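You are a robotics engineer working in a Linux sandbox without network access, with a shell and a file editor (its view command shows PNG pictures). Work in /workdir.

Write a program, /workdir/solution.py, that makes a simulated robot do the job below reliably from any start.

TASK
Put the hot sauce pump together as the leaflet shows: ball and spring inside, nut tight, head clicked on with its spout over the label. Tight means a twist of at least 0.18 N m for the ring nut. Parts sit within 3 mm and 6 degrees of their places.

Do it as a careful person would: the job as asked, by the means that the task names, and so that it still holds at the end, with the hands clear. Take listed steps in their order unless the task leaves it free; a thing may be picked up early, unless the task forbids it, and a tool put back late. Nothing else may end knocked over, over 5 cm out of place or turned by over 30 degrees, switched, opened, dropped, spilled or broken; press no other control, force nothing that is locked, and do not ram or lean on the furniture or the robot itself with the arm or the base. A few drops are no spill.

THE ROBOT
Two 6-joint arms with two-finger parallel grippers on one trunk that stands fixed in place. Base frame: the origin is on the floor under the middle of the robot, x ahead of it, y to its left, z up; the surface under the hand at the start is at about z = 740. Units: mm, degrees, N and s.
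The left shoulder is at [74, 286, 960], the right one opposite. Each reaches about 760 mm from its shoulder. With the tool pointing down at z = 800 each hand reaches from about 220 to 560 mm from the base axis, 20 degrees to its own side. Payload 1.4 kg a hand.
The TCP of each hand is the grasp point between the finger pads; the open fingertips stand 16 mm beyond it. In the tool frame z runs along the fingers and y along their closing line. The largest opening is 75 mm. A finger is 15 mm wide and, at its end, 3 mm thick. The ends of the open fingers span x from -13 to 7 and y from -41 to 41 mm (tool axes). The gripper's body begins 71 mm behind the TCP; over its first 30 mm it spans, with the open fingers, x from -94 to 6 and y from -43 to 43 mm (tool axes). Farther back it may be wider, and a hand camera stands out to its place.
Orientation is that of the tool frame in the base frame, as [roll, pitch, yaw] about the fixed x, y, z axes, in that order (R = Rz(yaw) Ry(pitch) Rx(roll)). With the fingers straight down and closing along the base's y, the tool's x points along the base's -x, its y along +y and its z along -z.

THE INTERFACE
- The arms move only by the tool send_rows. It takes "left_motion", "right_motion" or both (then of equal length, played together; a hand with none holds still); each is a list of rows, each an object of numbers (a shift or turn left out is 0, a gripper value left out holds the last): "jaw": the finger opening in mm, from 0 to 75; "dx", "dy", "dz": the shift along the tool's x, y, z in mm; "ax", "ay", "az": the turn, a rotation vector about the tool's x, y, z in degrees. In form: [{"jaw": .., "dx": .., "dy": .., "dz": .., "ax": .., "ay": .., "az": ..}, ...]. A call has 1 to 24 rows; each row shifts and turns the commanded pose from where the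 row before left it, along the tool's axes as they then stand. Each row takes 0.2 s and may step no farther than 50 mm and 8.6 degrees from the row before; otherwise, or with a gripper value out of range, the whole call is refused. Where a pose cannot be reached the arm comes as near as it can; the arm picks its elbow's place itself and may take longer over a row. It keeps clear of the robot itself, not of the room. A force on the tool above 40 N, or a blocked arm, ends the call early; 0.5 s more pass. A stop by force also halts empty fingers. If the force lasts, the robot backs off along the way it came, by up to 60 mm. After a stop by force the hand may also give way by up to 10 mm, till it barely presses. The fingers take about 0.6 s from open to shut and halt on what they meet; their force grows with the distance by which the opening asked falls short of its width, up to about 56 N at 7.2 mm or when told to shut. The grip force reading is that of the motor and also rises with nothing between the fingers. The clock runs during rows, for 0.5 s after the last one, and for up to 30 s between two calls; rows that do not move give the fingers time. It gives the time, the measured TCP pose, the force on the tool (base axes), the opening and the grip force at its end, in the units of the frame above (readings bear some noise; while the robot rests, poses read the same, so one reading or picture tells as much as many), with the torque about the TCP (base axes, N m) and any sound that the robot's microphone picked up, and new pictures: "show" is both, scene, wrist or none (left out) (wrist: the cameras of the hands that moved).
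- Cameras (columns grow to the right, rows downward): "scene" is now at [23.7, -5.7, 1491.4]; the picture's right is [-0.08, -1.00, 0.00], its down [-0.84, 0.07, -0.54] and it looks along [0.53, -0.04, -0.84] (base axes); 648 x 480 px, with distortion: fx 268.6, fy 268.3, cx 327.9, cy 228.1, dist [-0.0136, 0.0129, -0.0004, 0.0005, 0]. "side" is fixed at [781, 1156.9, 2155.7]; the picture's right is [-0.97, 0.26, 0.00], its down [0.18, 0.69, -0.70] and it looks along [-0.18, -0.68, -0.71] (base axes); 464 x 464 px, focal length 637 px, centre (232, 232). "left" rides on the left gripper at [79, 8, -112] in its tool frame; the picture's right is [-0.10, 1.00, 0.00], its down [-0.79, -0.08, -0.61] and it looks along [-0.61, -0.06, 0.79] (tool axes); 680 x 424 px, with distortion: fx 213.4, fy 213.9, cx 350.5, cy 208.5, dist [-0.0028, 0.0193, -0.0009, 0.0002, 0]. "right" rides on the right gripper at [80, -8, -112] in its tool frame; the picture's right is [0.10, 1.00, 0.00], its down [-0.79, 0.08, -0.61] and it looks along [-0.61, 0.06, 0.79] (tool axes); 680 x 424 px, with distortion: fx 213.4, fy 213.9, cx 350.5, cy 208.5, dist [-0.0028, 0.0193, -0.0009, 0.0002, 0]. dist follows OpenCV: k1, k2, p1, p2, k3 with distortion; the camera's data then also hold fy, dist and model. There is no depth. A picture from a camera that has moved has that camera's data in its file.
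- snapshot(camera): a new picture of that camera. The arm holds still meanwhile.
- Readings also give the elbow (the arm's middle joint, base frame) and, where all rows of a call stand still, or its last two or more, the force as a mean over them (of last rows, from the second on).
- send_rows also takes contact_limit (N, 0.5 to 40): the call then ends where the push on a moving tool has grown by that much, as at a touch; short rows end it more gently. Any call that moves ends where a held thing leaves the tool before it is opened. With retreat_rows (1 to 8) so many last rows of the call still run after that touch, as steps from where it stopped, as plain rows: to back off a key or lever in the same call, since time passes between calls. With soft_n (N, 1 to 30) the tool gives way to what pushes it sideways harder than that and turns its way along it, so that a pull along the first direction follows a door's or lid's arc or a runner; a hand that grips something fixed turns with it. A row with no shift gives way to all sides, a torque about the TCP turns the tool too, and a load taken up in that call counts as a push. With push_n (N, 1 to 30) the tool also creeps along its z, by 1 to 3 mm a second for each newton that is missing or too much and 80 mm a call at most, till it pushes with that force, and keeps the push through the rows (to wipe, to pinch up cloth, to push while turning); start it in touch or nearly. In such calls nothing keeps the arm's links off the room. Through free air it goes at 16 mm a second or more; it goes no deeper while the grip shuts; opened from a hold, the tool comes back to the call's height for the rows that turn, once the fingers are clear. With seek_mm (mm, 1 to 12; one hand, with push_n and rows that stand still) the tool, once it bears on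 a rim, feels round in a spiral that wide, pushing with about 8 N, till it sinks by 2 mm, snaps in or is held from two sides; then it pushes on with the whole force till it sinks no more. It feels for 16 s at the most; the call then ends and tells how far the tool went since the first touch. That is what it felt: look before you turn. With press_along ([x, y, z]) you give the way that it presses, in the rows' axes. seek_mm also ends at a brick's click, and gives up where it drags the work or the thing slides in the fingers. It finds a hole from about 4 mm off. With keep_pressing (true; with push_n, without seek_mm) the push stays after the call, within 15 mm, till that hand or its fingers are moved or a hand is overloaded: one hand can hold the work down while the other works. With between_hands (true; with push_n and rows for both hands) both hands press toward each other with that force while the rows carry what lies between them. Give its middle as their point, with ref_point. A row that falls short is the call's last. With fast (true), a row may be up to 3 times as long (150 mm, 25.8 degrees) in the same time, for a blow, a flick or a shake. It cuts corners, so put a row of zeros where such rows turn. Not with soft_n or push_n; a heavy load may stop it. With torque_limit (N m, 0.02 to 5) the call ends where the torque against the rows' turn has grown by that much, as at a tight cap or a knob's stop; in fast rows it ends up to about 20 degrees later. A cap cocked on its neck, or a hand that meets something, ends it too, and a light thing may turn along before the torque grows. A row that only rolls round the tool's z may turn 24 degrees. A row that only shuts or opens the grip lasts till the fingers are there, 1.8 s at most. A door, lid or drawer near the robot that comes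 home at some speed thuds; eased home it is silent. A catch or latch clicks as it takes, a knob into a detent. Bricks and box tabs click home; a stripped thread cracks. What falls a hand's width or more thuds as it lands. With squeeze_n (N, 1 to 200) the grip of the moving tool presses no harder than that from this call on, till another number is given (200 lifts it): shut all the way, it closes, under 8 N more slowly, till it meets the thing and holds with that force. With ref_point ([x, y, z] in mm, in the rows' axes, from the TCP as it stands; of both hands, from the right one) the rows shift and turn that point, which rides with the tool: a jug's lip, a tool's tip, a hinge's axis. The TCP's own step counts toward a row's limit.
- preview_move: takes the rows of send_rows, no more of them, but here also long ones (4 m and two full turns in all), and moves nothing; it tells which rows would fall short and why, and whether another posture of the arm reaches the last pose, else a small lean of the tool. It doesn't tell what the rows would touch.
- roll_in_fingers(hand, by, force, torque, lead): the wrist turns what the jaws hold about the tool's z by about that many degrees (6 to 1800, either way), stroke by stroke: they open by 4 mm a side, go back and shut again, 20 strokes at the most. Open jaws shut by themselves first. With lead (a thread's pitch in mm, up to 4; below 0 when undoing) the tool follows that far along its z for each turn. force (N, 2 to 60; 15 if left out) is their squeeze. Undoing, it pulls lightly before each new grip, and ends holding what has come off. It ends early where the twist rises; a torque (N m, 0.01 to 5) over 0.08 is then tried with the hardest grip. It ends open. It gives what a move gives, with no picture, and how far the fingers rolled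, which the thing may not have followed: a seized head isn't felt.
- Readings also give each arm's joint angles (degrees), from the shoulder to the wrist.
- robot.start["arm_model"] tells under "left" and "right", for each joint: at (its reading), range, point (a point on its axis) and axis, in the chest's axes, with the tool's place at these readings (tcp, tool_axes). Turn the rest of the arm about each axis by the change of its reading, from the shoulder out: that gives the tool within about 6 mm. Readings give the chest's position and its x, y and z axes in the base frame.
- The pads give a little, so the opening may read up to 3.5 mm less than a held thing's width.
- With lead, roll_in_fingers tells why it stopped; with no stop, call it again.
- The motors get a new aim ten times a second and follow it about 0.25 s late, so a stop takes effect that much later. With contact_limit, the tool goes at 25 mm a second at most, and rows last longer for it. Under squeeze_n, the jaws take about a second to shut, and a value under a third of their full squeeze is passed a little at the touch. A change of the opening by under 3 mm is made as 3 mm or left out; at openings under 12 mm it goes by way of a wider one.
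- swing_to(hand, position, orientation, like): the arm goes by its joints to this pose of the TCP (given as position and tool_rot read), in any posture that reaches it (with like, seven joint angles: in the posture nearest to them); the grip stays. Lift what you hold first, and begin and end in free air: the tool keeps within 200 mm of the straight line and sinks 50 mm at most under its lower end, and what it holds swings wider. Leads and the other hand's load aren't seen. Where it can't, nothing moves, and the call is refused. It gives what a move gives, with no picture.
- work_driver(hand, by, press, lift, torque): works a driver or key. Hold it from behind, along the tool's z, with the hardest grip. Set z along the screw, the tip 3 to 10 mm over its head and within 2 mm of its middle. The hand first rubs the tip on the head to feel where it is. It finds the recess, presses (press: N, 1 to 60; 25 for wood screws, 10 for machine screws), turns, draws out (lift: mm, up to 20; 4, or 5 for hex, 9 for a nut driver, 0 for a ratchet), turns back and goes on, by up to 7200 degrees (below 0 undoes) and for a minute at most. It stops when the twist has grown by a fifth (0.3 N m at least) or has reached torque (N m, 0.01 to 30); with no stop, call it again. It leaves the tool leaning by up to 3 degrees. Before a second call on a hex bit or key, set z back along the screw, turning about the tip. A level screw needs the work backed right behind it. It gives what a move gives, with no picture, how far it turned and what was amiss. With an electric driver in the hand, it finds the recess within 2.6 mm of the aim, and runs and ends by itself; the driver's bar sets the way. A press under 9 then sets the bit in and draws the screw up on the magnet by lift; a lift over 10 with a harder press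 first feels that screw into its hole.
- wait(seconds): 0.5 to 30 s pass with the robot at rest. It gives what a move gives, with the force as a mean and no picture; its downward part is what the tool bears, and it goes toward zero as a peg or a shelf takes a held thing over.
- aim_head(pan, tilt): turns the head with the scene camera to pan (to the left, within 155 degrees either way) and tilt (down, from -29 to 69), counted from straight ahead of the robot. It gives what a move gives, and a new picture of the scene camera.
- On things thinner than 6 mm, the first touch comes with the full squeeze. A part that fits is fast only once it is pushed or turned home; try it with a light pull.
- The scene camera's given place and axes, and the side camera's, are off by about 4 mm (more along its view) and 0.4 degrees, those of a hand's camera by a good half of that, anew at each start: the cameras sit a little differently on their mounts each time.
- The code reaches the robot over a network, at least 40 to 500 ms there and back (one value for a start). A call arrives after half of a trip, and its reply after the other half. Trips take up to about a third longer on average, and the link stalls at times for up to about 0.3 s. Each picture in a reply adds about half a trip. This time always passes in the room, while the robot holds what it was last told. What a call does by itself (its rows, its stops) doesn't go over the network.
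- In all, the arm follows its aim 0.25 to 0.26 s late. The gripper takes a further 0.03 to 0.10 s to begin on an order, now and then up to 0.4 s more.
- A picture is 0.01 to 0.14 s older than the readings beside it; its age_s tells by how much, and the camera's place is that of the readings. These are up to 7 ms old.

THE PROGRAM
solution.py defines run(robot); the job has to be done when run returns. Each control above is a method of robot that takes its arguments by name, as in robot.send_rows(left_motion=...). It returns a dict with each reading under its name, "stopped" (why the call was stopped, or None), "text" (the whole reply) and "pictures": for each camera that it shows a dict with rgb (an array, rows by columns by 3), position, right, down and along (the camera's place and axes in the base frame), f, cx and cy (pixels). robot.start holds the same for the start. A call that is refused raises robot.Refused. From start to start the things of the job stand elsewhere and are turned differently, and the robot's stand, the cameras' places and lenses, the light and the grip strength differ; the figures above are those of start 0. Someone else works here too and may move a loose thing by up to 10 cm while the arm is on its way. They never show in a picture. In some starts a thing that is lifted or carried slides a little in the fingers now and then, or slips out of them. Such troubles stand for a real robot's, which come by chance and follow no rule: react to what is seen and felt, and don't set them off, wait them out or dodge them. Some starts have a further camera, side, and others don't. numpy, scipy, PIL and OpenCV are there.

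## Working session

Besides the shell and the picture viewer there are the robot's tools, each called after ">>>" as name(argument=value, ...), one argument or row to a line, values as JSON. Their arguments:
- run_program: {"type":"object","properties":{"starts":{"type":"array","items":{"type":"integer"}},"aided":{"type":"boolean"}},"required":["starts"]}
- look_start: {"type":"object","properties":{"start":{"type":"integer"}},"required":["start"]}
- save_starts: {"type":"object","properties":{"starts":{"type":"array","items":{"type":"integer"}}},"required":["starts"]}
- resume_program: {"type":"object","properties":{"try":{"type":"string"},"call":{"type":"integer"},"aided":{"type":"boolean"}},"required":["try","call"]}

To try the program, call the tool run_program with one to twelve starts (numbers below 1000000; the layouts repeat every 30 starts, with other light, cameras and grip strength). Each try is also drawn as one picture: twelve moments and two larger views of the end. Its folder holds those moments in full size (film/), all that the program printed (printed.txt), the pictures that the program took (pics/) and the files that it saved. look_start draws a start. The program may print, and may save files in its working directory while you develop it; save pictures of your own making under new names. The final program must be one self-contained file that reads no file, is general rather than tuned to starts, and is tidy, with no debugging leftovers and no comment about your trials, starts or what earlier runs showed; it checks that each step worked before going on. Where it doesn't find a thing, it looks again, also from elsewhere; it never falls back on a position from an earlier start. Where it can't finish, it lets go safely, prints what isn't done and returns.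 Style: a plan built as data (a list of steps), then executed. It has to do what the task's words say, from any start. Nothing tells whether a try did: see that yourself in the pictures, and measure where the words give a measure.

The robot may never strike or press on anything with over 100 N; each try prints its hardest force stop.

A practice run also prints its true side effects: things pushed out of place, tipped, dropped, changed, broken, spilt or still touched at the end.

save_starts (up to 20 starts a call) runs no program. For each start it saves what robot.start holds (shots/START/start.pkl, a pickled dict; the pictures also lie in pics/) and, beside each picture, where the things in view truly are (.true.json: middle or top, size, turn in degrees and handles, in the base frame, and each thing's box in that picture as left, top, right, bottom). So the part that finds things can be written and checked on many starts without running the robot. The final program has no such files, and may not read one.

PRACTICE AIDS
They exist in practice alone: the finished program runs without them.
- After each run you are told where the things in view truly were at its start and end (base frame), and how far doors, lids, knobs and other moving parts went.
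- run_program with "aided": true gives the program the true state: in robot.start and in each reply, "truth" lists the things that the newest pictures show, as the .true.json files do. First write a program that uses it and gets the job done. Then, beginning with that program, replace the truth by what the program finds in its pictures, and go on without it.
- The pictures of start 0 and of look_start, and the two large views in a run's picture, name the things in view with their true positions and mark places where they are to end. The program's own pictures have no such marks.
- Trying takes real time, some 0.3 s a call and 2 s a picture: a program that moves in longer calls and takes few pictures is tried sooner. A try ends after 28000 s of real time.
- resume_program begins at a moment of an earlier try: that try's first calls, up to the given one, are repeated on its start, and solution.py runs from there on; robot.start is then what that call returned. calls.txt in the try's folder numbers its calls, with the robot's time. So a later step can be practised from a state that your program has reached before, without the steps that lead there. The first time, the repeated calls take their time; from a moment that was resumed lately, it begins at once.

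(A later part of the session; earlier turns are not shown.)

```bash
cd /workdir && cat src/k_scout.py src/l_handling.py
```

```text
# --------------------------------------------------------------------------- going round and searching

# Heading toward the middle, reach, height, tilt and roll of the tool for a first look over the table.
SURVEY = ((-25, 300, 1000, 2, 0), (-12, 430, 1000, 14, 15), (20, 440, 1000, 15, -10),
          (22, 260, 1000, -2, 0), (45, 420, 1000, 12, -35), (55, 330, 980, 0, 35))
OUTLOOKS = [(heading, reach, height, np.interp(reach, (300, 540), (0, 35)), roll) for heading, reach, height, roll in
            itertools.product(range(-45, 76, 15), range(220, 541, 80), (905, 990), (-55, 0, 55))]
NEARBY = 170.0
SURE_FIT = 0.56
LEAST_RATING = 0.52


def outlook(hand, heading, reach, height, tilt, roll):
    m = MIRROR[hand]
    place = flat(SHOULDER[hand]) + reach * toward(m * heading) + height * Z
    return posture_for(hand, frame(place, pointing(m * heading, tilt) @ turn(m * roll * Z)))


class Scout:
    def __init__(self, robot):
        self.world = World()
        self.rig = Rig(robot, self.world)
        self.eyes = Eyes(self.rig, self.world)
        self.planner = Planner(self.world)
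        self.finder = Finder(self.world)
        self.last_seen = {}

    def note(self, *things):
        pass

    def travel(self, hand, posture, **options):
        rig = self.rig
        if room_in_joints(posture) < -2:
            raise Trouble(f"the {hand} arm cannot reach that far")
        rig.trim[hand] = np.zeros(6)
        rig.play(hand, self.planner.route(hand, rig.goal[hand], posture, rig.width(hand)), **options)

    def is_parked(self, hand):
        return np.abs(self.rig.goal[hand] - PARKED).max() < 5

    def park(self, hand):
        if not self.is_parked(hand):
            self.travel(hand, PARKED)
            self.rig.anchor(hand)

    def go_to(self, hand, pose):
        """Make way for a hand, take it to a pose and look from there."""
        self.park(other_hand(hand))
        self.travel(hand, posture_for(hand, pose))
        self.rig.anchor(hand)
        return self.settle(hand, pose, fade=8)

    def settle(self, hand, pose, ignore=None, **options):
        """Ease to a pose in free air and look from there."""
        self.rig.ease(hand, pose, show="wrist", **options)
        self.rig.learn_sag(hand)
        return self.eyes.study(hand, ignore)

    def tour(self, stops):
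        """A picture from each of these hands and postures."""
        shots = []
        for hand, posture in sorted(stops, key=lambda stop: (stop[0], stop[1][0])):
            self.park(other_hand(hand))
            if self.rig.width(hand) < OPEN - 3:
                self.rig.set_jaw(hand, OPEN)
            self.travel(hand, posture, show="wrist")
            self.eyes.study(hand)
            shots.append(Shot(hand, self.world.joints[hand], self.eyes.view))
        return shots

    def visible(self, hand, tool, points):
        """Which of the points a hand's camera would show from a tool pose."""
        world = self.world
        camera = tool @ world.nodes[camera_of(hand)].pose
        seen = self.eyes.open_view[hand].shows(carry(inverse(camera), points))
        for name in world.known():
            back = inverse(tool @ world.nodes[name].pose if name == world.held_by(hand) else world.pose(name))
            seen[seen] = KINDS[name].shape.depth(carry(back, camera[:3, 3]), carry(back, points[seen])) < 0.5
        return seen

    def best_outlooks(self, points, count):
        """Hands and postures that between them see the points from close by and from several sides."""
        world, obstacles, stops, sight = self.world, self.planner.obstacles(), [], []
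        for hand in HANDS:
            postures = np.array([outlook(hand, *entry) for entry in OUTLOOKS])
            postures = postures[room_in_joints(postures) > 5]
            for posture in postures[self.planner.clearance(hand, postures, hand_spheres(OPEN), obstacles) > 28]:
                tool = tool_pose(hand, posture)
                distances = np.linalg.norm(points - carry(tool, world.nodes[camera_of(hand)].pose[:3, 3]), axis=1)
                stops.append((hand, posture))
                sight.append(self.visible(hand, tool, points) * np.minimum(230 / distances, 1) ** 2)
        chosen, sight, wanted = [], np.array(sight), np.ones(len(points))
        places = np.array([tool_pose(*stop)[:3, 3] for stop in stops])
        for _ in range(count):
            best = (sight @ wanted).argmax()
            chosen.append(stops[best])
            wanted = wanted * (1 - 0.7 * sight[best])
            sight[np.linalg.norm(places - places[best], axis=1) < 70] *= 0.1
        return chosen

    def lose(self, name):
        """Note that a thing, with all that it carries, is not where it was thought to be."""
        world = self.world
        self.last_seen[name] = place = world.pose(name)[:3, 3]
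        if name == world.root(JAR):
            top = max(world.pose(part)[2, 3] + KINDS[part].height for part in world.known() if world.root(part) == name)
            self.planner.shunned[name] = (Shape([Round(195, TABLE, top)]), frame(flat(place)), math.inf)
        world.forget(name)

    def search(self, name):
        """Unless a thing is known, look for it: round its last place, then all over the table. Tells if it is known."""
        world, shots = self.world, []
        likely = self.last_seen.get(name, world.pose(BOARD)[:3, 3] if BOARD in world.known() else None)
        for middle, radius, count in ((likely, NEARBY, 5), (TABLE * Z, math.inf, 14)):
            if name not in world.known() and middle is not None:
                cells = GROUND[:170:10, ::10].reshape(-1, 3) + 20 * Z
                cells = cells[np.linalg.norm((cells - middle)[:, :2], axis=1) < 0.7 * radius]
                shots += self.tour(self.best_outlooks(cells, count)) if len(cells) else []
                self.identify(name, shots, middle, radius)
        return name in world.known()

    def locate(self, name):
        if not self.search(name):
            raise Trouble(f"the {name} is nowhere to be seen")

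    def locate_all(self):
        """Find whatever is missing, so that nothing gets put on it or pushed into it."""
        for name, kind in KINDS.items():
            if kind.pinch:
                self.locate(name)

    def identify(self, name, shots, middle=TABLE * Z, radius=math.inf):
        """Find a thing in the pictures; where they leave a doubt, closer ones are added to them."""
        found = self.finder.candidates(name, shots, middle, radius)
        self.note("found", name, found)
        rivals = [other for other in found if other.rating() > found[0].rating() - 0.12][:3]
        if found and (found[0].score < SURE_FIT or any(distinct(name, found[0].pose, other.pose) for other in rivals)):
            places = np.array([carry(other.pose, KINDS[name].height / 2 * Z) for other in rivals])
            shots += self.tour(self.best_outlooks(places, 4))
            found = self.finder.candidates(name, shots, middle, radius)
            self.note("found", name, found)
        if found:
            best = found[0] if found[0].score > SURE_FIT else self.finder.reconsidered(name, found[:3], shots)
            self.note("best", name, best)
            if best.rating() > LEAST_RATING:
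                self.finder.accept(name, best, shots)
                self.planner.shunned.pop(name, None)
                if name == self.world.root(JAR):
                    self.find_label(shots)

    def find_label(self, shots):
        """Turn the jar's frame so that the label is on its -y side."""
        world, vote = self.world, self.finder.label_vote(shots)
        if abs(vote) < 0.1:
            sides = carry(world.pose(JAR), [(0, -85, 65), (0, 85, 65)])
            vote = self.finder.label_vote(shots + self.tour(self.best_outlooks(sides, 4)))
        self.note("label vote", vote)
        if vote < 0:
            node = world.nodes[world.root(JAR)]
            node.pose = node.pose @ frame(axes=turn(180 * Z))

    def survey(self):
        rig = self.rig
        for hand in HANDS:
            rig.anchor(hand)
            rig.play(hand, spaced(hand, [rig.goal[hand], np.r_[PARKED[0], RAISED[1:]]]))
            self.park(hand)
        shots = self.tour([(hand, outlook(hand, *entry)) for hand in HANDS for entry in SURVEY])
        for name in KINDS:
            if name == LEAFLET:
                for guess in self.finder.guesses(name, shots, TABLE * Z, math.inf)[:1]:
                    self.world.put(name, guess.pose, ON_TABLE)
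            elif name not in self.world.known():
                self.identify(name, shots)
        self.locate_all()


# --------------------------------------------------------------------------- taking, carrying and putting down

IN_HAND = (0.8, 0.25, 0.8, 0.6, 1.5, 1.0)
PUT_DOWN = (3.0, 3.0, 0.15, 0.1, 0.1, 3.0)
DRAGGED = (15.0, 15.0, 0.15, 0.1, 0.1, 6.0)
PICK_TOLERANCE = (1.8, 2.5, 1.6)
JAR_FRICTION = 6.0
LOW_VIEW = 33.0         # with the tool leaning more than this, its camera sees things nearly edge on


def first_in_reach(hand, poses):
    return next((pose for pose in poses if room_in_joints(posture_for(hand, pose)) > 0), poses[-1])


def raised(hand, pose):
    return first_in_reach(hand, [moved(pose, rise * Z) for rise in (80, 65, 50, 30, 0)])


class Handler(Scout):
    def __init__(self, robot):
        super().__init__(robot)
        self.pinch = dict.fromkeys(HANDS)

    def expect(self, hand, name):
        """Make sure that the latest picture, or one from close by, shows a thing where it should be."""
        start = self.rig.target(hand)
        others = [start @ frame((12, 0, -10)), raised(hand, start @ frame((0, 10, -15)))]
        while self.eyes.scores.get(name, 0) <= GOOD_FIT:
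            if not others:
                self.give_lost(name)
            self.settle(hand, others.pop(0), fade=6)

    def give_lost(self, name):
        if self.world.nodes[name].parent is None:
            self.lose(name)
        raise Trouble(f"the {name} is not where it was")

    def holds(self, hand):
        pinch = self.pinch[hand]
        return pinch is not None and max(pinch.width - 5, 0.4 * pinch.width) < self.rig.width(hand) < pinch.width + 3.5

    def close_on(self, name, move):
        """Bring the open fingers round a thing, watching it, and shut them."""
        hand, rig, world = move.hand, self.rig, self.world

        def tool(back=0.0):
            return world.pose(name) @ move.grip @ frame(-back * Z)

        self.planner.failed.append((hand, tool()))
        rig.set_jaw(hand, wide_opening(move.pinch))
        self.go_to(hand, raised(hand, tool(HOVER)) if lean_of(tool()) > LOW_VIEW else tool(HOVER))
        self.expect(hand, name)
        for back in (HOVER, HOVER / 2):
            if norm(gap(rig.target(hand), tool(back))[:3]) > 15:
                if self.settle(hand, tool(back), fade=10).get(name, 1) < GLIMPSE:
                    self.expect(hand, name)
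                    self.settle(hand, tool(back), fade=10)
        for attempt in range(6):
            scores = self.settle(hand, tool(), shake=0.9)
            miss = carry(inverse(world.pose(hand)), tool()[:3, 3])
            self.note("pick miss", miss)
            if scores.get(name, 1) < GLIMPSE:
                self.give_lost(name)
            off = (np.abs(miss) / PICK_TOLERANCE).max() / (1 + 0.15 * attempt + (name == JAR))
            if off < 1:
                break
        if off > 2:
            raise Trouble(f"the fingers do not get round the {name}")
        self.pinch[hand] = move.pinch
        rig.set_jaw(hand, 0, squeeze_n=move.pinch.squeeze)
        rig.hold(hand, 2)
        self.note("grip", rig.width(hand), rig.reply[hand + "_grip_force"])
        if not self.holds(hand):
            if world.nodes[name].parent is None:
                self.finder.misses[name].append(world.pose(name))
                self.lose(name)
            raise Trouble(f"the fingers did not close on the {name}")
        self.planner.failed.clear()

    def pick(self, name, move):
        hand, rig, world = move.hand, self.rig, self.world
        self.close_on(name, move)
        pose, tool = world.pose(name), world.pose(hand)
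        off_middle = carry(inverse(tool) @ pose, move.pinch.point())[1]
        world.put(name, moved(pose, -off_middle * tool[:3, 1]), IN_HAND, hand)
        self.lift(hand, name)

    def lift(self, hand, name):
        """Raise the held thing straight up, until it is clear of all that it was in or on."""
        world, foot = self.world, self.world.pose(name)[:3, 3]
        tops = [world.pose(other)[2, 3] + KINDS[other].height for other in world.standing()
                if norm(flat(world.pose(other)[:3, 3] - foot)) < 20]
        rise = max([LIFT] + [top + 15 - foot[2] for top in tops])
        poses = [moved(self.rig.target(hand), share * rise * Z) for share in np.linspace(1, 0, 11)]
        self.settle(hand, first_in_reach(hand, poses), pace=4, fade=6)
        self.check_hold(hand, name)

    def check_hold(self, hand, name):
        if not self.holds(hand):
            raise Trouble(f"the {name} slipped out of the fingers")

    def shows_held(self, hand, name):
        """Tell whether the latest picture shows how the held thing sits in the fingers."""
        for slack in (0.0, 1.5):
            strict = self.world.cov.copy()
            self.world.slacken(name, slack)
            self.eyes.track(hand, name, closely=True)
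            if self.eyes.scores.get(name, 0) > GOOD_FIT or name == BALL:
                return True
            self.world.cov = strict
        return False

    def inspect(self, hand, name, tool):
        """Look at the held thing from places near a tool pose; tells whether the jar was seen too."""
        rim, held_seen, jar_seen = carry(self.world.pose(JAR), RIM), False, False

        def jar_hidden(pose):
            return 60 * max(0.45 - self.visible(hand, pose, rim).mean(), 0)

        for vantage in self.planner.vantages(hand, name, tool, jar_hidden):
            jar_seen |= self.go_to(hand, vantage).get(self.world.root(JAR), 0) > GOOD_FIT
            self.check_hold(hand, name)
            held_seen = held_seen or self.shows_held(hand, name)
            if held_seen and jar_seen:
                break
        if not held_seen:
            raise Trouble(f"the {name} has slid in the fingers")
        return jar_seen

    def tool_for(self, hand, name, goal):
        """The tool pose that brings the held thing to the goal."""
        return goal @ inverse(self.world.nodes[name].pose)

    def miss(self, name, goal):
        return gap(self.world.pose(name), goal)

    def withdraw(self, hand, distance=HOVER):
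        """Draw the hand back along its fingers, or else straight up, and look."""
        start = self.rig.target(hand)
        ways = [start @ frame(-share * distance * Z) for share in (1, 0.6)] + [moved(start, 0.6 * distance * Z), start]
        self.rig.trim[hand] = np.zeros(6)
        return self.settle(hand, first_in_reach(hand, ways), pace=5, fade=4, shake=0.8)

    def let_go(self, hand, name, pose, spread, parent=None):
        """Open the fingers, draw back, and tell whether the thing is seen at this pose."""
        opening = wide_opening(self.pinch[hand])
        self.rig.set_jaw(hand, min(self.pinch[hand].width + 8, opening))
        self.rig.set_jaw(hand, opening)
        self.pinch[hand] = None
        self.world.put(name, pose, spread, parent)
        return self.withdraw(hand).get(name, 0) > GOOD_FIT

    def set_down(self, hand, name, goal):
        def above(height):
            return moved(goal, height * Z)

        self.go_to(hand, self.tool_for(hand, name, above(LIFT - 5)))
        self.check_hold(hand, name)
        self.eyes.track(hand, name, closely=True)
        self.settle(hand, self.tool_for(hand, name, above(7)), fade=10)
        depth = 0.5
        for _ in range(2):
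            self.rig.ease(hand, self.tool_for(hand, name, above(-depth)), pace=2, shake=0.7, fade=6, show="wrist")
            self.eyes.study(hand)
            self.note("set down", self.miss(name, goal))
            if self.miss(name, goal)[2] < 2:
                break
            depth += self.miss(name, goal)[2]
        if not self.let_go(hand, name, at_rest(name, moved(goal, flat(self.miss(name, goal)))), PUT_DOWN):
            self.expect(hand, name)

    def relay(self, name, hands, **options):
        """Stand a thing at a free place near these hands."""
        move = self.planner.relay(name, hands, **options)
        if not move.hand:
            move = self.planner.daring().relay(name, hands, **options)
        if not move.hand:
            self.lose(name)
            raise Trouble(f"neither hand can move the {name}")
        self.note("relay", name, move.hand, move.cost, move.goal()[:2, 3], angle_between(move.grip[:3, 2], -Z))
        self.pick(name, move)
        self.set_down(move.hand, name, move.goal())

    def drag_jar(self, end):
        """Slide the jar toward a place, as far as one grip on its wall takes it."""
        rig, world, move = self.rig, self.world, self.planner.best_drag(end)
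        if not move.hand:
            raise Trouble("neither hand can reach the jar")
        hand = move.hand
        self.note("drag", hand, move.cost, move.grip[:3, 3], angle_between(move.grip[:3, 2], -Z), move.goal()[:2, 3])
        self.close_on(JAR, move)
        start, grip = world.pose(hand), inverse(world.pose(hand)) @ world.pose(JAR)
        way = flat(move.goal()[:3, 3] - world.pose(JAR)[:3, 3])
        count, lag = math.ceil(norm(way) / 45), np.zeros(3)
        for step in range(1, count + 2):
            pose = moved(start, min(step / count, 1) * way)
            try:
                rig.ease(hand, pose, pace=5, shake=0.6, fade=2, force=JAR_FRICTION * unit(way) + 0.2 * lag)
            except Trouble:
                rig.anchor(hand)
                break
            behind = gap(pose, world.pose(hand))[:3]
            self.note("dragged", gap(pose, world.pose(hand)), lag, rig.reply[hand + "_wrist_force"])
            lag = np.clip(lag + behind, (-90, -90, -10), (90, 90, 10))
            if (step == count and norm(behind) < 15) or norm(behind) > 45 or norm(lag) > 80 or not self.holds(hand):
                break
        world.put(JAR, on_table(world.pose(hand) @ grip), DRAGGED)
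        rig.goal[hand] = world.posture(hand)
        rig.ease(hand, rig.target(hand), fade=8)
        if not self.let_go(hand, JAR, on_table(world.pose(hand) @ grip), DRAGGED):
            self.expect(hand, JAR)

    def fetch_jar(self):
        """Bring the jar to where an arm can stand over it; parts in its way are stood aside first."""
        for _ in range(12):
            self.locate_all()
            stops, blocking = self.planner.jar_path()
            self.note("jar path", np.array(stops)[:, :2].tolist(), blocking)
            ahead = [stop for stop in stops if norm(stop - self.world.pose(JAR)[:3, 3]) > 20]
            if not ahead:
                return
            if blocking:
                self.relay(blocking[0], HANDS, reserved=self.planner.lane(stops))
            else:
                self.drag_jar(ahead[0])
        raise Trouble("the jar does not come within reach")

    def put_back(self, hand, name):
        """Try to stand what a hand holds at a free place; tells whether it is out of the hand and known."""
        for _ in range(2):
            if self.world.held_by(hand) and self.holds(hand):
                try:
                    self.rig.anchor(hand)
                    self.lift(hand, name)
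                    self.set_down(hand, name, self.planner.resting_place(hand, name))
                    return True
                except Trouble as trouble:
                    print(f"putting the {name} back: {trouble}")
        return False

    def recover(self):
        """After trouble: put down what is still held, and take the hands out of the way."""
        for hand in HANDS:
            self.rig.hold(hand)
            if not self.put_back(hand, self.world.held_by(hand)) and not self.is_parked(hand):
                if self.world.held_by(hand):
                    self.lose(self.world.held_by(hand))
                if self.pinch[hand]:
                    self.rig.set_jaw(hand, max(wide_opening(self.pinch[hand]), self.rig.width(hand) + 8))
                self.pinch[hand] = None
                self.withdraw(hand)
                self.rig.anchor(hand)
```

```bash
cd /workdir && cat src/m_assembly.py && cat src/d_parts.py
```

```text
# --------------------------------------------------------------------------- putting the pump together

BLOCKED = 5.2           # a part that stays this far above its aim rests on something
JUST_RELEASED = (1.5, 1.5, 3.0, 1.5, 1.5, 3.0)
SEATED = (0.6, 0.6, 0.3, 0.2, 0.2, 4.0)
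# Parts whose outline is lost in the barrel: the radius and height of a ring in there that each of them lights up,
# and how bright that ring is then at least, against the barrel's wall.
INSIDE = {BALL: (3.0, 18.0, 0.4), SPRING: (11.5, 29.0, 0.54)}
NUT_TORQUE = 0.25
NUT_PITCH = 3.0
NUT_HEAD_START = 25.0           # degrees by which the wrist is turned back before it rolls the nut
NUT_LEVELS = (25.0, 16.0)       # on the thread's start, and home
HEAD_PUSHES = (10, 16, 21, 25, 29, 33, 37, 44, 52, 60)
SPOUT_PLAY = 2.5
HEAD_LEANS = (2.8, 3.3, math.inf, math.inf)     # how far the head may lean at each look


@dataclass
class Fitting:
    """How a part goes to its place. Each level is a height of the part's foot in the frame of its base."""
    part: str
    base: str
    mouth: float            # the level at which it is lined up, just short of entering
    play: float             # how far off the axis it may be there
    way: tuple              # the levels that it has to get down to
    further: tuple          # levels that it is taken to if it goes freely; it drops the rest of the way
    seat: float
    guide: str = None       # the part on whose axis it is lined up, if that is not its base
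    steepest: float = 20.0  # the tool's greatest tilt


class Worker(Handler):
    def __init__(self, robot):
        super().__init__(robot)
        self.released = np.zeros(3)     # how far off its seat's axis the latest part was let go
        self.entered = set()            # the parts that were last let go at their places
        self.clicked = False

    def level(self, base, height, spin=0.0, guide=None):
        """The upright pose at a level, in line with the middle of the guide's top, turned from the jar by the spin."""
        world, guide = self.world, guide or base
        place = flat(carry(world.pose(guide), KINDS[guide].height * Z)) + (world.pose(base)[2, 3] + height) * Z
        return frame(place, on_table(world.pose(JAR))[:3, :3] @ turn(spin * Z))

    def fetch(self, fitting):
        """A move that takes a part to its place; where there is none, the part is first stood within easy reach."""
        name, last = fitting.part, (fitting.mouth, *fitting.way, *fitting.further)[-1]
        goals = [self.level(fitting.base, last, spin) for spin in np.arange(0, 360, KINDS[name].symmetry or 360)]

        def direct(pose):
            return self.planner.best_move(name, self.planner.takings(name, pose, fitting.steepest), goals, fitting.mouth - last + 20)

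        for _ in range(6):
            self.locate_all()
            move = direct(self.world.pose(name))
            if move.hand:
                return move
            hands = [hand for hand in HANDS if reach_to(hand, goals[0][:3, 3]) < 450]
            self.relay(name, hands or HANDS, onward=lambda pose: direct(pose).cost)
        raise Trouble(f"the {name} cannot be brought to the jar")

    def insert(self, fitting, move):
        """Line the held part up and lower it, trying again where it catches."""
        hand, name, root = move.hand, fitting.part, self.world.root(JAR)
        spin = turn_of(self.level(JAR, 0)[:3, :3].T @ move.goal()[:3, :3])[2]

        def goal(height):
            return self.level(fitting.base, height, spin, fitting.guide)

        def bring(height, **options):
            """Ease the part to a level; gives what it misses that by."""
            self.rig.ease(hand, self.tool_for(hand, name, goal(height)), show="wrist", **options)
            if height >= fitting.mouth:
                self.rig.learn_sag(hand)
            self.eyes.study(hand, name if name in INSIDE else None)
            self.check_hold(hand, name)
            self.note("brought", height, self.miss(name, goal(height)))
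            return self.miss(name, goal(height))

        def sinks(height):
            return bring(height, pace=1.5, shake=0.9, fade=6)[2] < BLOCKED

        def feels_in(height):
            self.rig.feel_down(hand)
            self.eyes.look(hand)
            return sinks(height)

        for attempt in range(5):
            jar_seen = self.inspect(hand, name, self.tool_for(hand, name, goal(fitting.mouth + 20)))
            bring(fitting.mouth + 20, pace=10, fade=8)
            if not jar_seen and self.eyes.scores.get(root, 0) < GOOD_FIT:
                self.give_lost(root)
            for tries in range(8):
                miss = bring(fitting.mouth)
                if norm(miss[:2]) < fitting.play * (1 + 0.1 * tries) and abs(miss[2]) < 3:
                    break
            if all(sinks(height) or ((attempt or name == HEAD) and feels_in(height)) for height in fitting.way):
                all(map(sinks, fitting.further))
                return
            bring(fitting.mouth + 20, pace=3)
        raise Trouble(f"the {name} does not go in")

    def press_home(self, hand, fitting):
        """Press the held head down, harder and harder, until it clicks on."""
        rig, name, seat = self.rig, fitting.part, self.level(fitting.base, fitting.seat)
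        tool = self.tool_for(hand, name, seat)
        for push in HEAD_PUSHES:
            try:
                rig.ease(hand, tool, shake=0.3, fade=4, force=-push * Z)
            except Trouble:
                rig.anchor(hand)
            self.note("pressed", push, rig.reply[hand + "_wrist_force"], rig.sounds)
            self.check_hold(hand, name)
            if "snap" in rig.sounds or "click" in rig.sounds:
                break
        else:
            self.settle(hand, moved(tool, 9 * Z), pace=2)
            if self.miss(name, self.level(fitting.base, fitting.seat))[2] > BLOCKED:
                raise Trouble(f"the {name} does not click on")
        self.clicked = True
        self.world.put(name, self.level(fitting.base, fitting.seat), JUST_RELEASED, fitting.base)
        rig.ease(hand, moved(tool, Z), fade=8)

    def install(self, fitting):
        """Take a part to its place and let go of it there."""
        name, world, move = fitting.part, self.world, self.fetch(fitting)
        self.note("fit", name, move.hand, move.cost, angle_between(move.grip[:3, 2], -Z))
        self.entered.discard(name)
        self.pick(name, move)
        self.rig.sounds = ""
        try:
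            self.insert(fitting, move)
            if name == HEAD:
                self.press_home(move.hand, fitting)
        except Trouble:
            off_axis = flat(self.miss(name, self.level(fitting.base, 0))) if fitting.base in world.known() else 99 * X
            if self.holds(move.hand) or norm(off_axis) > 12:
                raise
            print(f"The {name} slipped out over its place.")
        seat = self.level(fitting.base, fitting.seat)
        self.released = np.clip(flat(self.miss(name, seat)), -0.8, 0.8)
        self.entered.add(name)
        self.eyes.ignored |= {name} & set(INSIDE)
        self.let_go(move.hand, name, moved(seat, self.released), JUST_RELEASED, fitting.base)

    def shows_inside(self, name):
        """Look straight down the barrel; tells whether a part shows in it."""
        world, top, options = self.world, self.level(BARREL, 104)[:3, 3], []
        for hand in HANDS:
            axes = pointing(HEADINGS[:, None], (-10, -20)).reshape(-1, 3, 3)
            tools = frames(top + 140 * Z - axes @ world.nodes[camera_of(hand)].pose[:3, 3], axes)
            costs = self.planner.costs(hand, tools, 0, OPEN, self.planner.obstacles())
            options.append((costs.min() + 5 * self.is_parked(hand), hand, tools[costs.argmin()]))
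        cost, hand, tool = min(options, key=lambda option: option[0])
        if not np.isfinite(cost):
            return False
        self.go_to(hand, tool)
        view, barrel = self.eyes.view, world.seen_from(BARREL, camera_of(hand))[0]
        radius, height, least = INSIDE[name]
        ring, wall = (sampled(view.colour, view.pixels(carry(barrel, r * spokes(24) + z * Z))).mean()
                      for r, z in ((radius, height), (14.2, 70)))
        self.note("inside", name, ring / wall, wall)
        return ring > least * wall

    def shows_outside(self, name):
        """Tell whether the latest picture, or one of a few others, shows a part about where it should be."""
        top = carry(self.world.pose(name), (KINDS[name].height + 6) * Z)
        if self.eyes.scores.get(name, 0) < GLIMPSE:
            for stop in self.best_outlooks(top[None], 2):
                self.tour([stop])
                if self.eyes.scores.get(name, 0) > GLIMPSE:
                    break
        return self.eyes.scores.get(name, 0) > GLIMPSE

    def confirm(self, fitting):
        """Make sure that a part is seen on its seat."""
        name, world = fitting.part, self.world
        seen = self.shows_inside(name) if name in INSIDE else self.shows_outside(name)
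        miss = self.miss(name, self.level(fitting.base, fitting.seat))
        amiss = norm(miss[:3]) > 6 or norm(miss[3:5]) > (2.5 if name == LID else 7)
        self.note("confirm", name, seen, self.eyes.scores.get(name), miss)
        self.eyes.ignored.discard(name)
        if not seen:
            self.lose(name)
            raise Trouble(f"the {name} does not show at its place")
        if (amiss and self.eyes.scores.get(name, 0) > 0.48) or (name == HEAD and not self.clicked):
            world.put(name, world.pose(name), JUST_RELEASED)
            raise Trouble(f"the {name} does not sit right")

    def fit(self, fitting):
        """Put a part in its place; one that was let go there and is nowhere else is in, even if it does not show.
        Once the lid is on, the jar and the parts are tracked by it."""
        name, world = fitting.part, self.world
        self.locate(world.root(JAR))
        if name not in self.entered or name in (LID, HEAD) or self.search(name):
            if world.nodes[name].parent != fitting.base:
                self.install(fitting)
            if name != HEAD or not self.clicked:
                self.confirm(fitting)
        if name == LID:
            jar = on_table(world.pose(LID))
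            world.put(LID, moved(jar, fitting.seat * Z), ON_TABLE)
            world.put(JAR, jar, np.full(6, 0.01), LID)
        else:
            world.put(name, moved(self.level(fitting.base, fitting.seat), self.released), SEATED, fitting.base)
        self.eyes.ignored |= {JAR, name} - {LID, BARREL, HEAD}

    def roll_nut(self, hand, degrees):
        """Turn the nut between the fingers; tells whether its twist has stopped them."""
        rig, world = self.rig, self.world
        reply = rig.take(rig.robot.roll_in_fingers(
            hand=hand, by=degrees, force=25, torque=NUT_TORQUE, lead=math.copysign(NUT_PITCH, degrees)))
        rig.lose_aim(hand)
        rig.set_jaw(hand, OPEN)
        rig.anchor(hand)
        height = world.nodes[NUT].pose[2, 3] - math.copysign(reply["fingers rolled"], degrees) * NUT_PITCH / 360
        world.nodes[NUT].pose[2, 3] = np.clip(height, NUT_LEVELS[1], NUT_LEVELS[0])
        self.note("rolled", reply["fingers rolled"], height, rig.sounds)
        return "twist" in (reply["stopped"] or "")

    def tighten(self):
        """Screw the nut down until its twist stops the fingers twice running; if it binds early, back it off."""
        rig, world, stops = self.rig, self.world, 0
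        self.locate(LID)
        hand = min(HANDS, key=lambda hand: reach_to(hand, world.pose(NUT)[:3, 3]))
        axes = pointing(bearing(world.pose(NUT)[:3, 3] - SHOULDER[hand]) + NUT_HEAD_START, 0)

        def tool(above=0.0):
            return frame(carry(world.pose(NUT), (KINDS[NUT].height + above) * Z), axes)

        def centre():
            for _ in range(3):
                self.settle(hand, tool())
                if norm(gap(world.pose(hand), tool())[:3]) < 2:
                    break

        rig.set_jaw(hand, OPEN)
        self.go_to(hand, tool(HOVER))
        self.expect(hand, LID)
        for _ in range(15):
            centre()
            stops = stops + 1 if self.roll_nut(hand, 200) else 0
            if self.eyes.look(hand).get(LID, 0) < GOOD_FIT:
                centre()
                self.withdraw(hand)
                self.expect(hand, LID)
            if stops == 2:
                break
        cocked = stops == 2 and world.nodes[NUT].pose[2, 3] > NUT_LEVELS[1] + 3.5
        if cocked:
            centre()
            self.roll_nut(hand, -120 - (NUT_LEVELS[0] - world.nodes[NUT].pose[2, 3]) * 360 / NUT_PITCH)
        self.settle(hand, tool())
        self.withdraw(hand)
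        if cocked or stops < 2:
            raise Trouble("the nut binds early" if cocked else "the nut does not tighten")

    def aim_spout(self):
        """Look at the head from above, and set it straight while it leans or its spout is not over the label."""
        rig, world = self.rig, self.world
        for lean in HEAD_LEANS:
            self.locate(LID)
            move = self.planner.best_move(HEAD, self.planner.takings(HEAD, world.pose(HEAD), 20), [self.level(HEAD, 0)], 0)
            if not move.hand:
                raise Trouble("neither hand can reach the head")
            world.loosen(HEAD, JUST_RELEASED)
            self.go_to(move.hand, world.pose(HEAD) @ move.grip @ frame(-HOVER * Z))
            self.expect(move.hand, HEAD)
            height = world.nodes[HEAD].pose[2, 3]
            miss = self.miss(HEAD, self.level(LID, height))
            self.note("spout", miss, height)
            if abs(miss[5]) < SPOUT_PLAY and norm(miss[3:5]) < lean:
                return
            self.close_on(HEAD, move)
            rig.ease(move.hand, self.level(LID, height) @ inverse(world.pose(HEAD)) @ world.pose(move.hand))
            self.let_go(move.hand, HEAD, self.level(LID, height), SEATED, LID)
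        raise Trouble("the spout does not stay over the label")

    def clear_hands(self):
        for hand in HANDS:
            self.park(hand)

    def give_up(self):
        self.recover()
        self.clear_hands()


# --------------------------------------------------------------------------- the things of the job
# Each thing's frame has its origin at the middle of its foot and z up along its axis.


@dataclass
class Pinch:
    height: float               # where on the thing's axis the pads take it
    width: float
    depth: float                # how far behind the fingertips that point lies
    floor: float = 1.0          # the fingertips stay above this height
    squeeze: float = 30.0
    out: float = 0.0            # how far along the spout that point lies instead
    endwise: bool = False       # the pads take it by its ends
    bulges: tuple = ()          # the heights of wider sections, on which the fingers must not close
    gape: float = 1.0           # the share of the usual room that the open fingers leave round it

    def point(self):
        return self.height * Z - self.out * Y


@dataclass
class Stance:
    """A way to put a thing on a level surface."""
    levels: tuple               # the heights at which it is looked for then, the lowest first
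    pinches: tuple = ()
    tilt: float = 0.0           # about its x
    height: float = 0.0         # of its foot's middle
    topples: bool = False       # let go in this stance, it falls upright
    handicap: float = 0.0       # the score that its fits lose by faint inner edges


@dataclass
class Kind:
    shape: Shape
    height: float
    radius: float
    cue: str                    # what makes it stand out from the table
    stances: list               # upright first, then each one a regrip farther from that
    symmetry: float = 0.0       # the turn about z that maps it onto itself; 0: any
    plate: float = 0.0          # the height of a flat top on which other things may stand

    @property
    def pinch(self):
        return next(iter(self.stances[0].pinches), None)


def tube(start, end, radius):
    start, end = np.array(start, float), np.array(end, float)
    return Round(radius, 0, norm(end - start), rims="", at=frame(start, swing_onto(Z, end - start)))


def socket(x, y, radius, top):
    return Round(radius, 14, top, radius - 3, rims="high", at=frame((x, y, 0)))


JAR, LID, BARREL, BALL, SPRING, PLUNGER, NUT, COLLAR, HEAD, BOARD, LEAFLET = (
    "jar", "lid", "barrel", "ball", "spring", "plunger", "nut", "collar", "head", "board", "leaflet")
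KINDS = {
    LID: Kind(Shape([Block(56, 76, 8, 12, creases=False), Round(21, 12, 30, 17.1)], DARK), 30, 94, "dark",
              [Stance((11,), [Pinch(22, 42, 7, floor=13.5, squeeze=200)])], symmetry=180, plate=12),
    BOARD: Kind(Shape([Block(80, 65, 0, 14), socket(-45, 35.5, 15, 44), socket(45, 35.5, 17, 26),
                       socket(-45, -35.5, 16.5, 26)], BLUE), 44, 103, "blue", [Stance((13,))], symmetry=360, plate=14),
    JAR: Kind(Shape([Pot(55, 75, 0, 113)], BRIGHT), 113, 93, "texture",
              [Stance((112,), [Pinch(102, 4, 8, squeeze=200)])], symmetry=180),
    LEAFLET: Kind(Shape([Block(210, 25, 0, 306, at=frame(axes=turn(-30 * X)) @ frame(25 * Y)),
                         Block(225, 120, 0, 5, at=frame(115 * Y))]), 265, 290, "white", [Stance((8,))], symmetry=360),
    NUT: Kind(Shape([Round(25.2, 0, 20.5, 21.5, mouths="low"), Round(22, 17, 20.5, 8.05, "", "high")], DARK), 21, 25, "dark",
              [Stance((18,), [Pinch(11, 50, 7, floor=2, squeeze=45)]),
               Stance((25,), [Pinch(10, 50, 7, floor=2, squeeze=45), Pinch(10.2, 20.5, -4, endwise=True)], 90, 25.2),
               Stance((18,), [Pinch(8, 50, 7, floor=-9, squeeze=45)], 180, 20.5, handicap=0.09)]),
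    HEAD: Kind(Shape([Turned(((0, 0), (16.05, 0), (16, 13), (18.85, 20.2), (18.8, 26.4), (12, 28.3), (0, 29))),
                      Round(10, 0, 10, 7.3, "", "low"), tube((0, -19, 19), (0, -86, 19), 5.9),
                      tube((0, -98.25, 12), (0, -98.25, 0), 5.9)], RED), 29, 105, "red",
               [Stance((21,), [Pinch(22, 38, 10, squeeze=200)]),
                Stance((), (), -55, 14, topples=True),
                Stance((9,), [Pinch(13, 11.8, 7, floor=-9, squeeze=45, out=95), Pinch(6, 32, 6, floor=-9)], 177, 29)],
               symmetry=360),
    COLLAR: Kind(Shape([Round(12, 0, 14, 8.3)], RED), 14, 12, "red",
                 [Stance((9,), [Pinch(7, 24, 5.5, floor=0)]),
                  Stance((10,), [Pinch(7, 24, 5, floor=0), Pinch(7, 14, 4, endwise=True)], 90, 12)]),
    BARREL: Kind(Shape([Turned(((0, -2.5), (9.2, -2.5), (11.8, 2), (11.8, 21.5), (16.4, 28), (16.4, 30))),
                        Round(16.4, 30, 101.5, 14.3, rims=""), Round(19.8, 101.5, 104, 14.3)]), 104, 20, "pale",
                 [Stance((10, 102.5, 102.5), [Pinch(102.7, 39.6, 8, squeeze=40)]),
                  Stance((13,), [Pinch(height, 32.4, 8, bulges=(103,)) for height in (58, 76, 38)], 87.3, 14.9)]),
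    PLUNGER: Kind(Shape([Round(13.2, 0, 15.4), Round(6.85, 15.4, 81, rims="high")]), 81, 13, "pale",
                  [Stance((10, 45, 76), [Pinch(66, 13.8, 10, squeeze=40)]),
                   Stance((11,), [Pinch(height, 13.8, 5, squeeze=40, bulges=(2, 15)) for height in (48, 68, 30)],
                          94.5, 13.3)]),
    SPRING: Kind(Shape([Round(11.7, 1.2, 38.9)], WIRY), 40, 11.5, "texture",
                 [Stance((8, 32), [Pinch(31, 23, 9)]),
                  Stance((10,), [Pinch(22, 23, 7), Pinch(33, 23, 7), Pinch(20, 39, 5, squeeze=8, endwise=True)], 90, 11.5)]),
    BALL: Kind(Shape([Sphere(7, frame((0, 0, 7)))], WIRY), 14, 7, "glint",
               [Stance((7,), [Pinch(7, 14, 4.5, floor=-1, squeeze=20)])]),
}
BULKY = (LID, BOARD, JAR, LEAFLET)
RIM = np.array([(x, y, 119) for x in np.linspace(-55, 55, 5) for y in np.linspace(-75, 75, 7) if abs(x) > 50 or abs(y) > 70])
LABEL = np.array([(x, -75, z) for x in np.linspace(-36, 36, 9) for z in (55, 62, 71, 78)], float)
```

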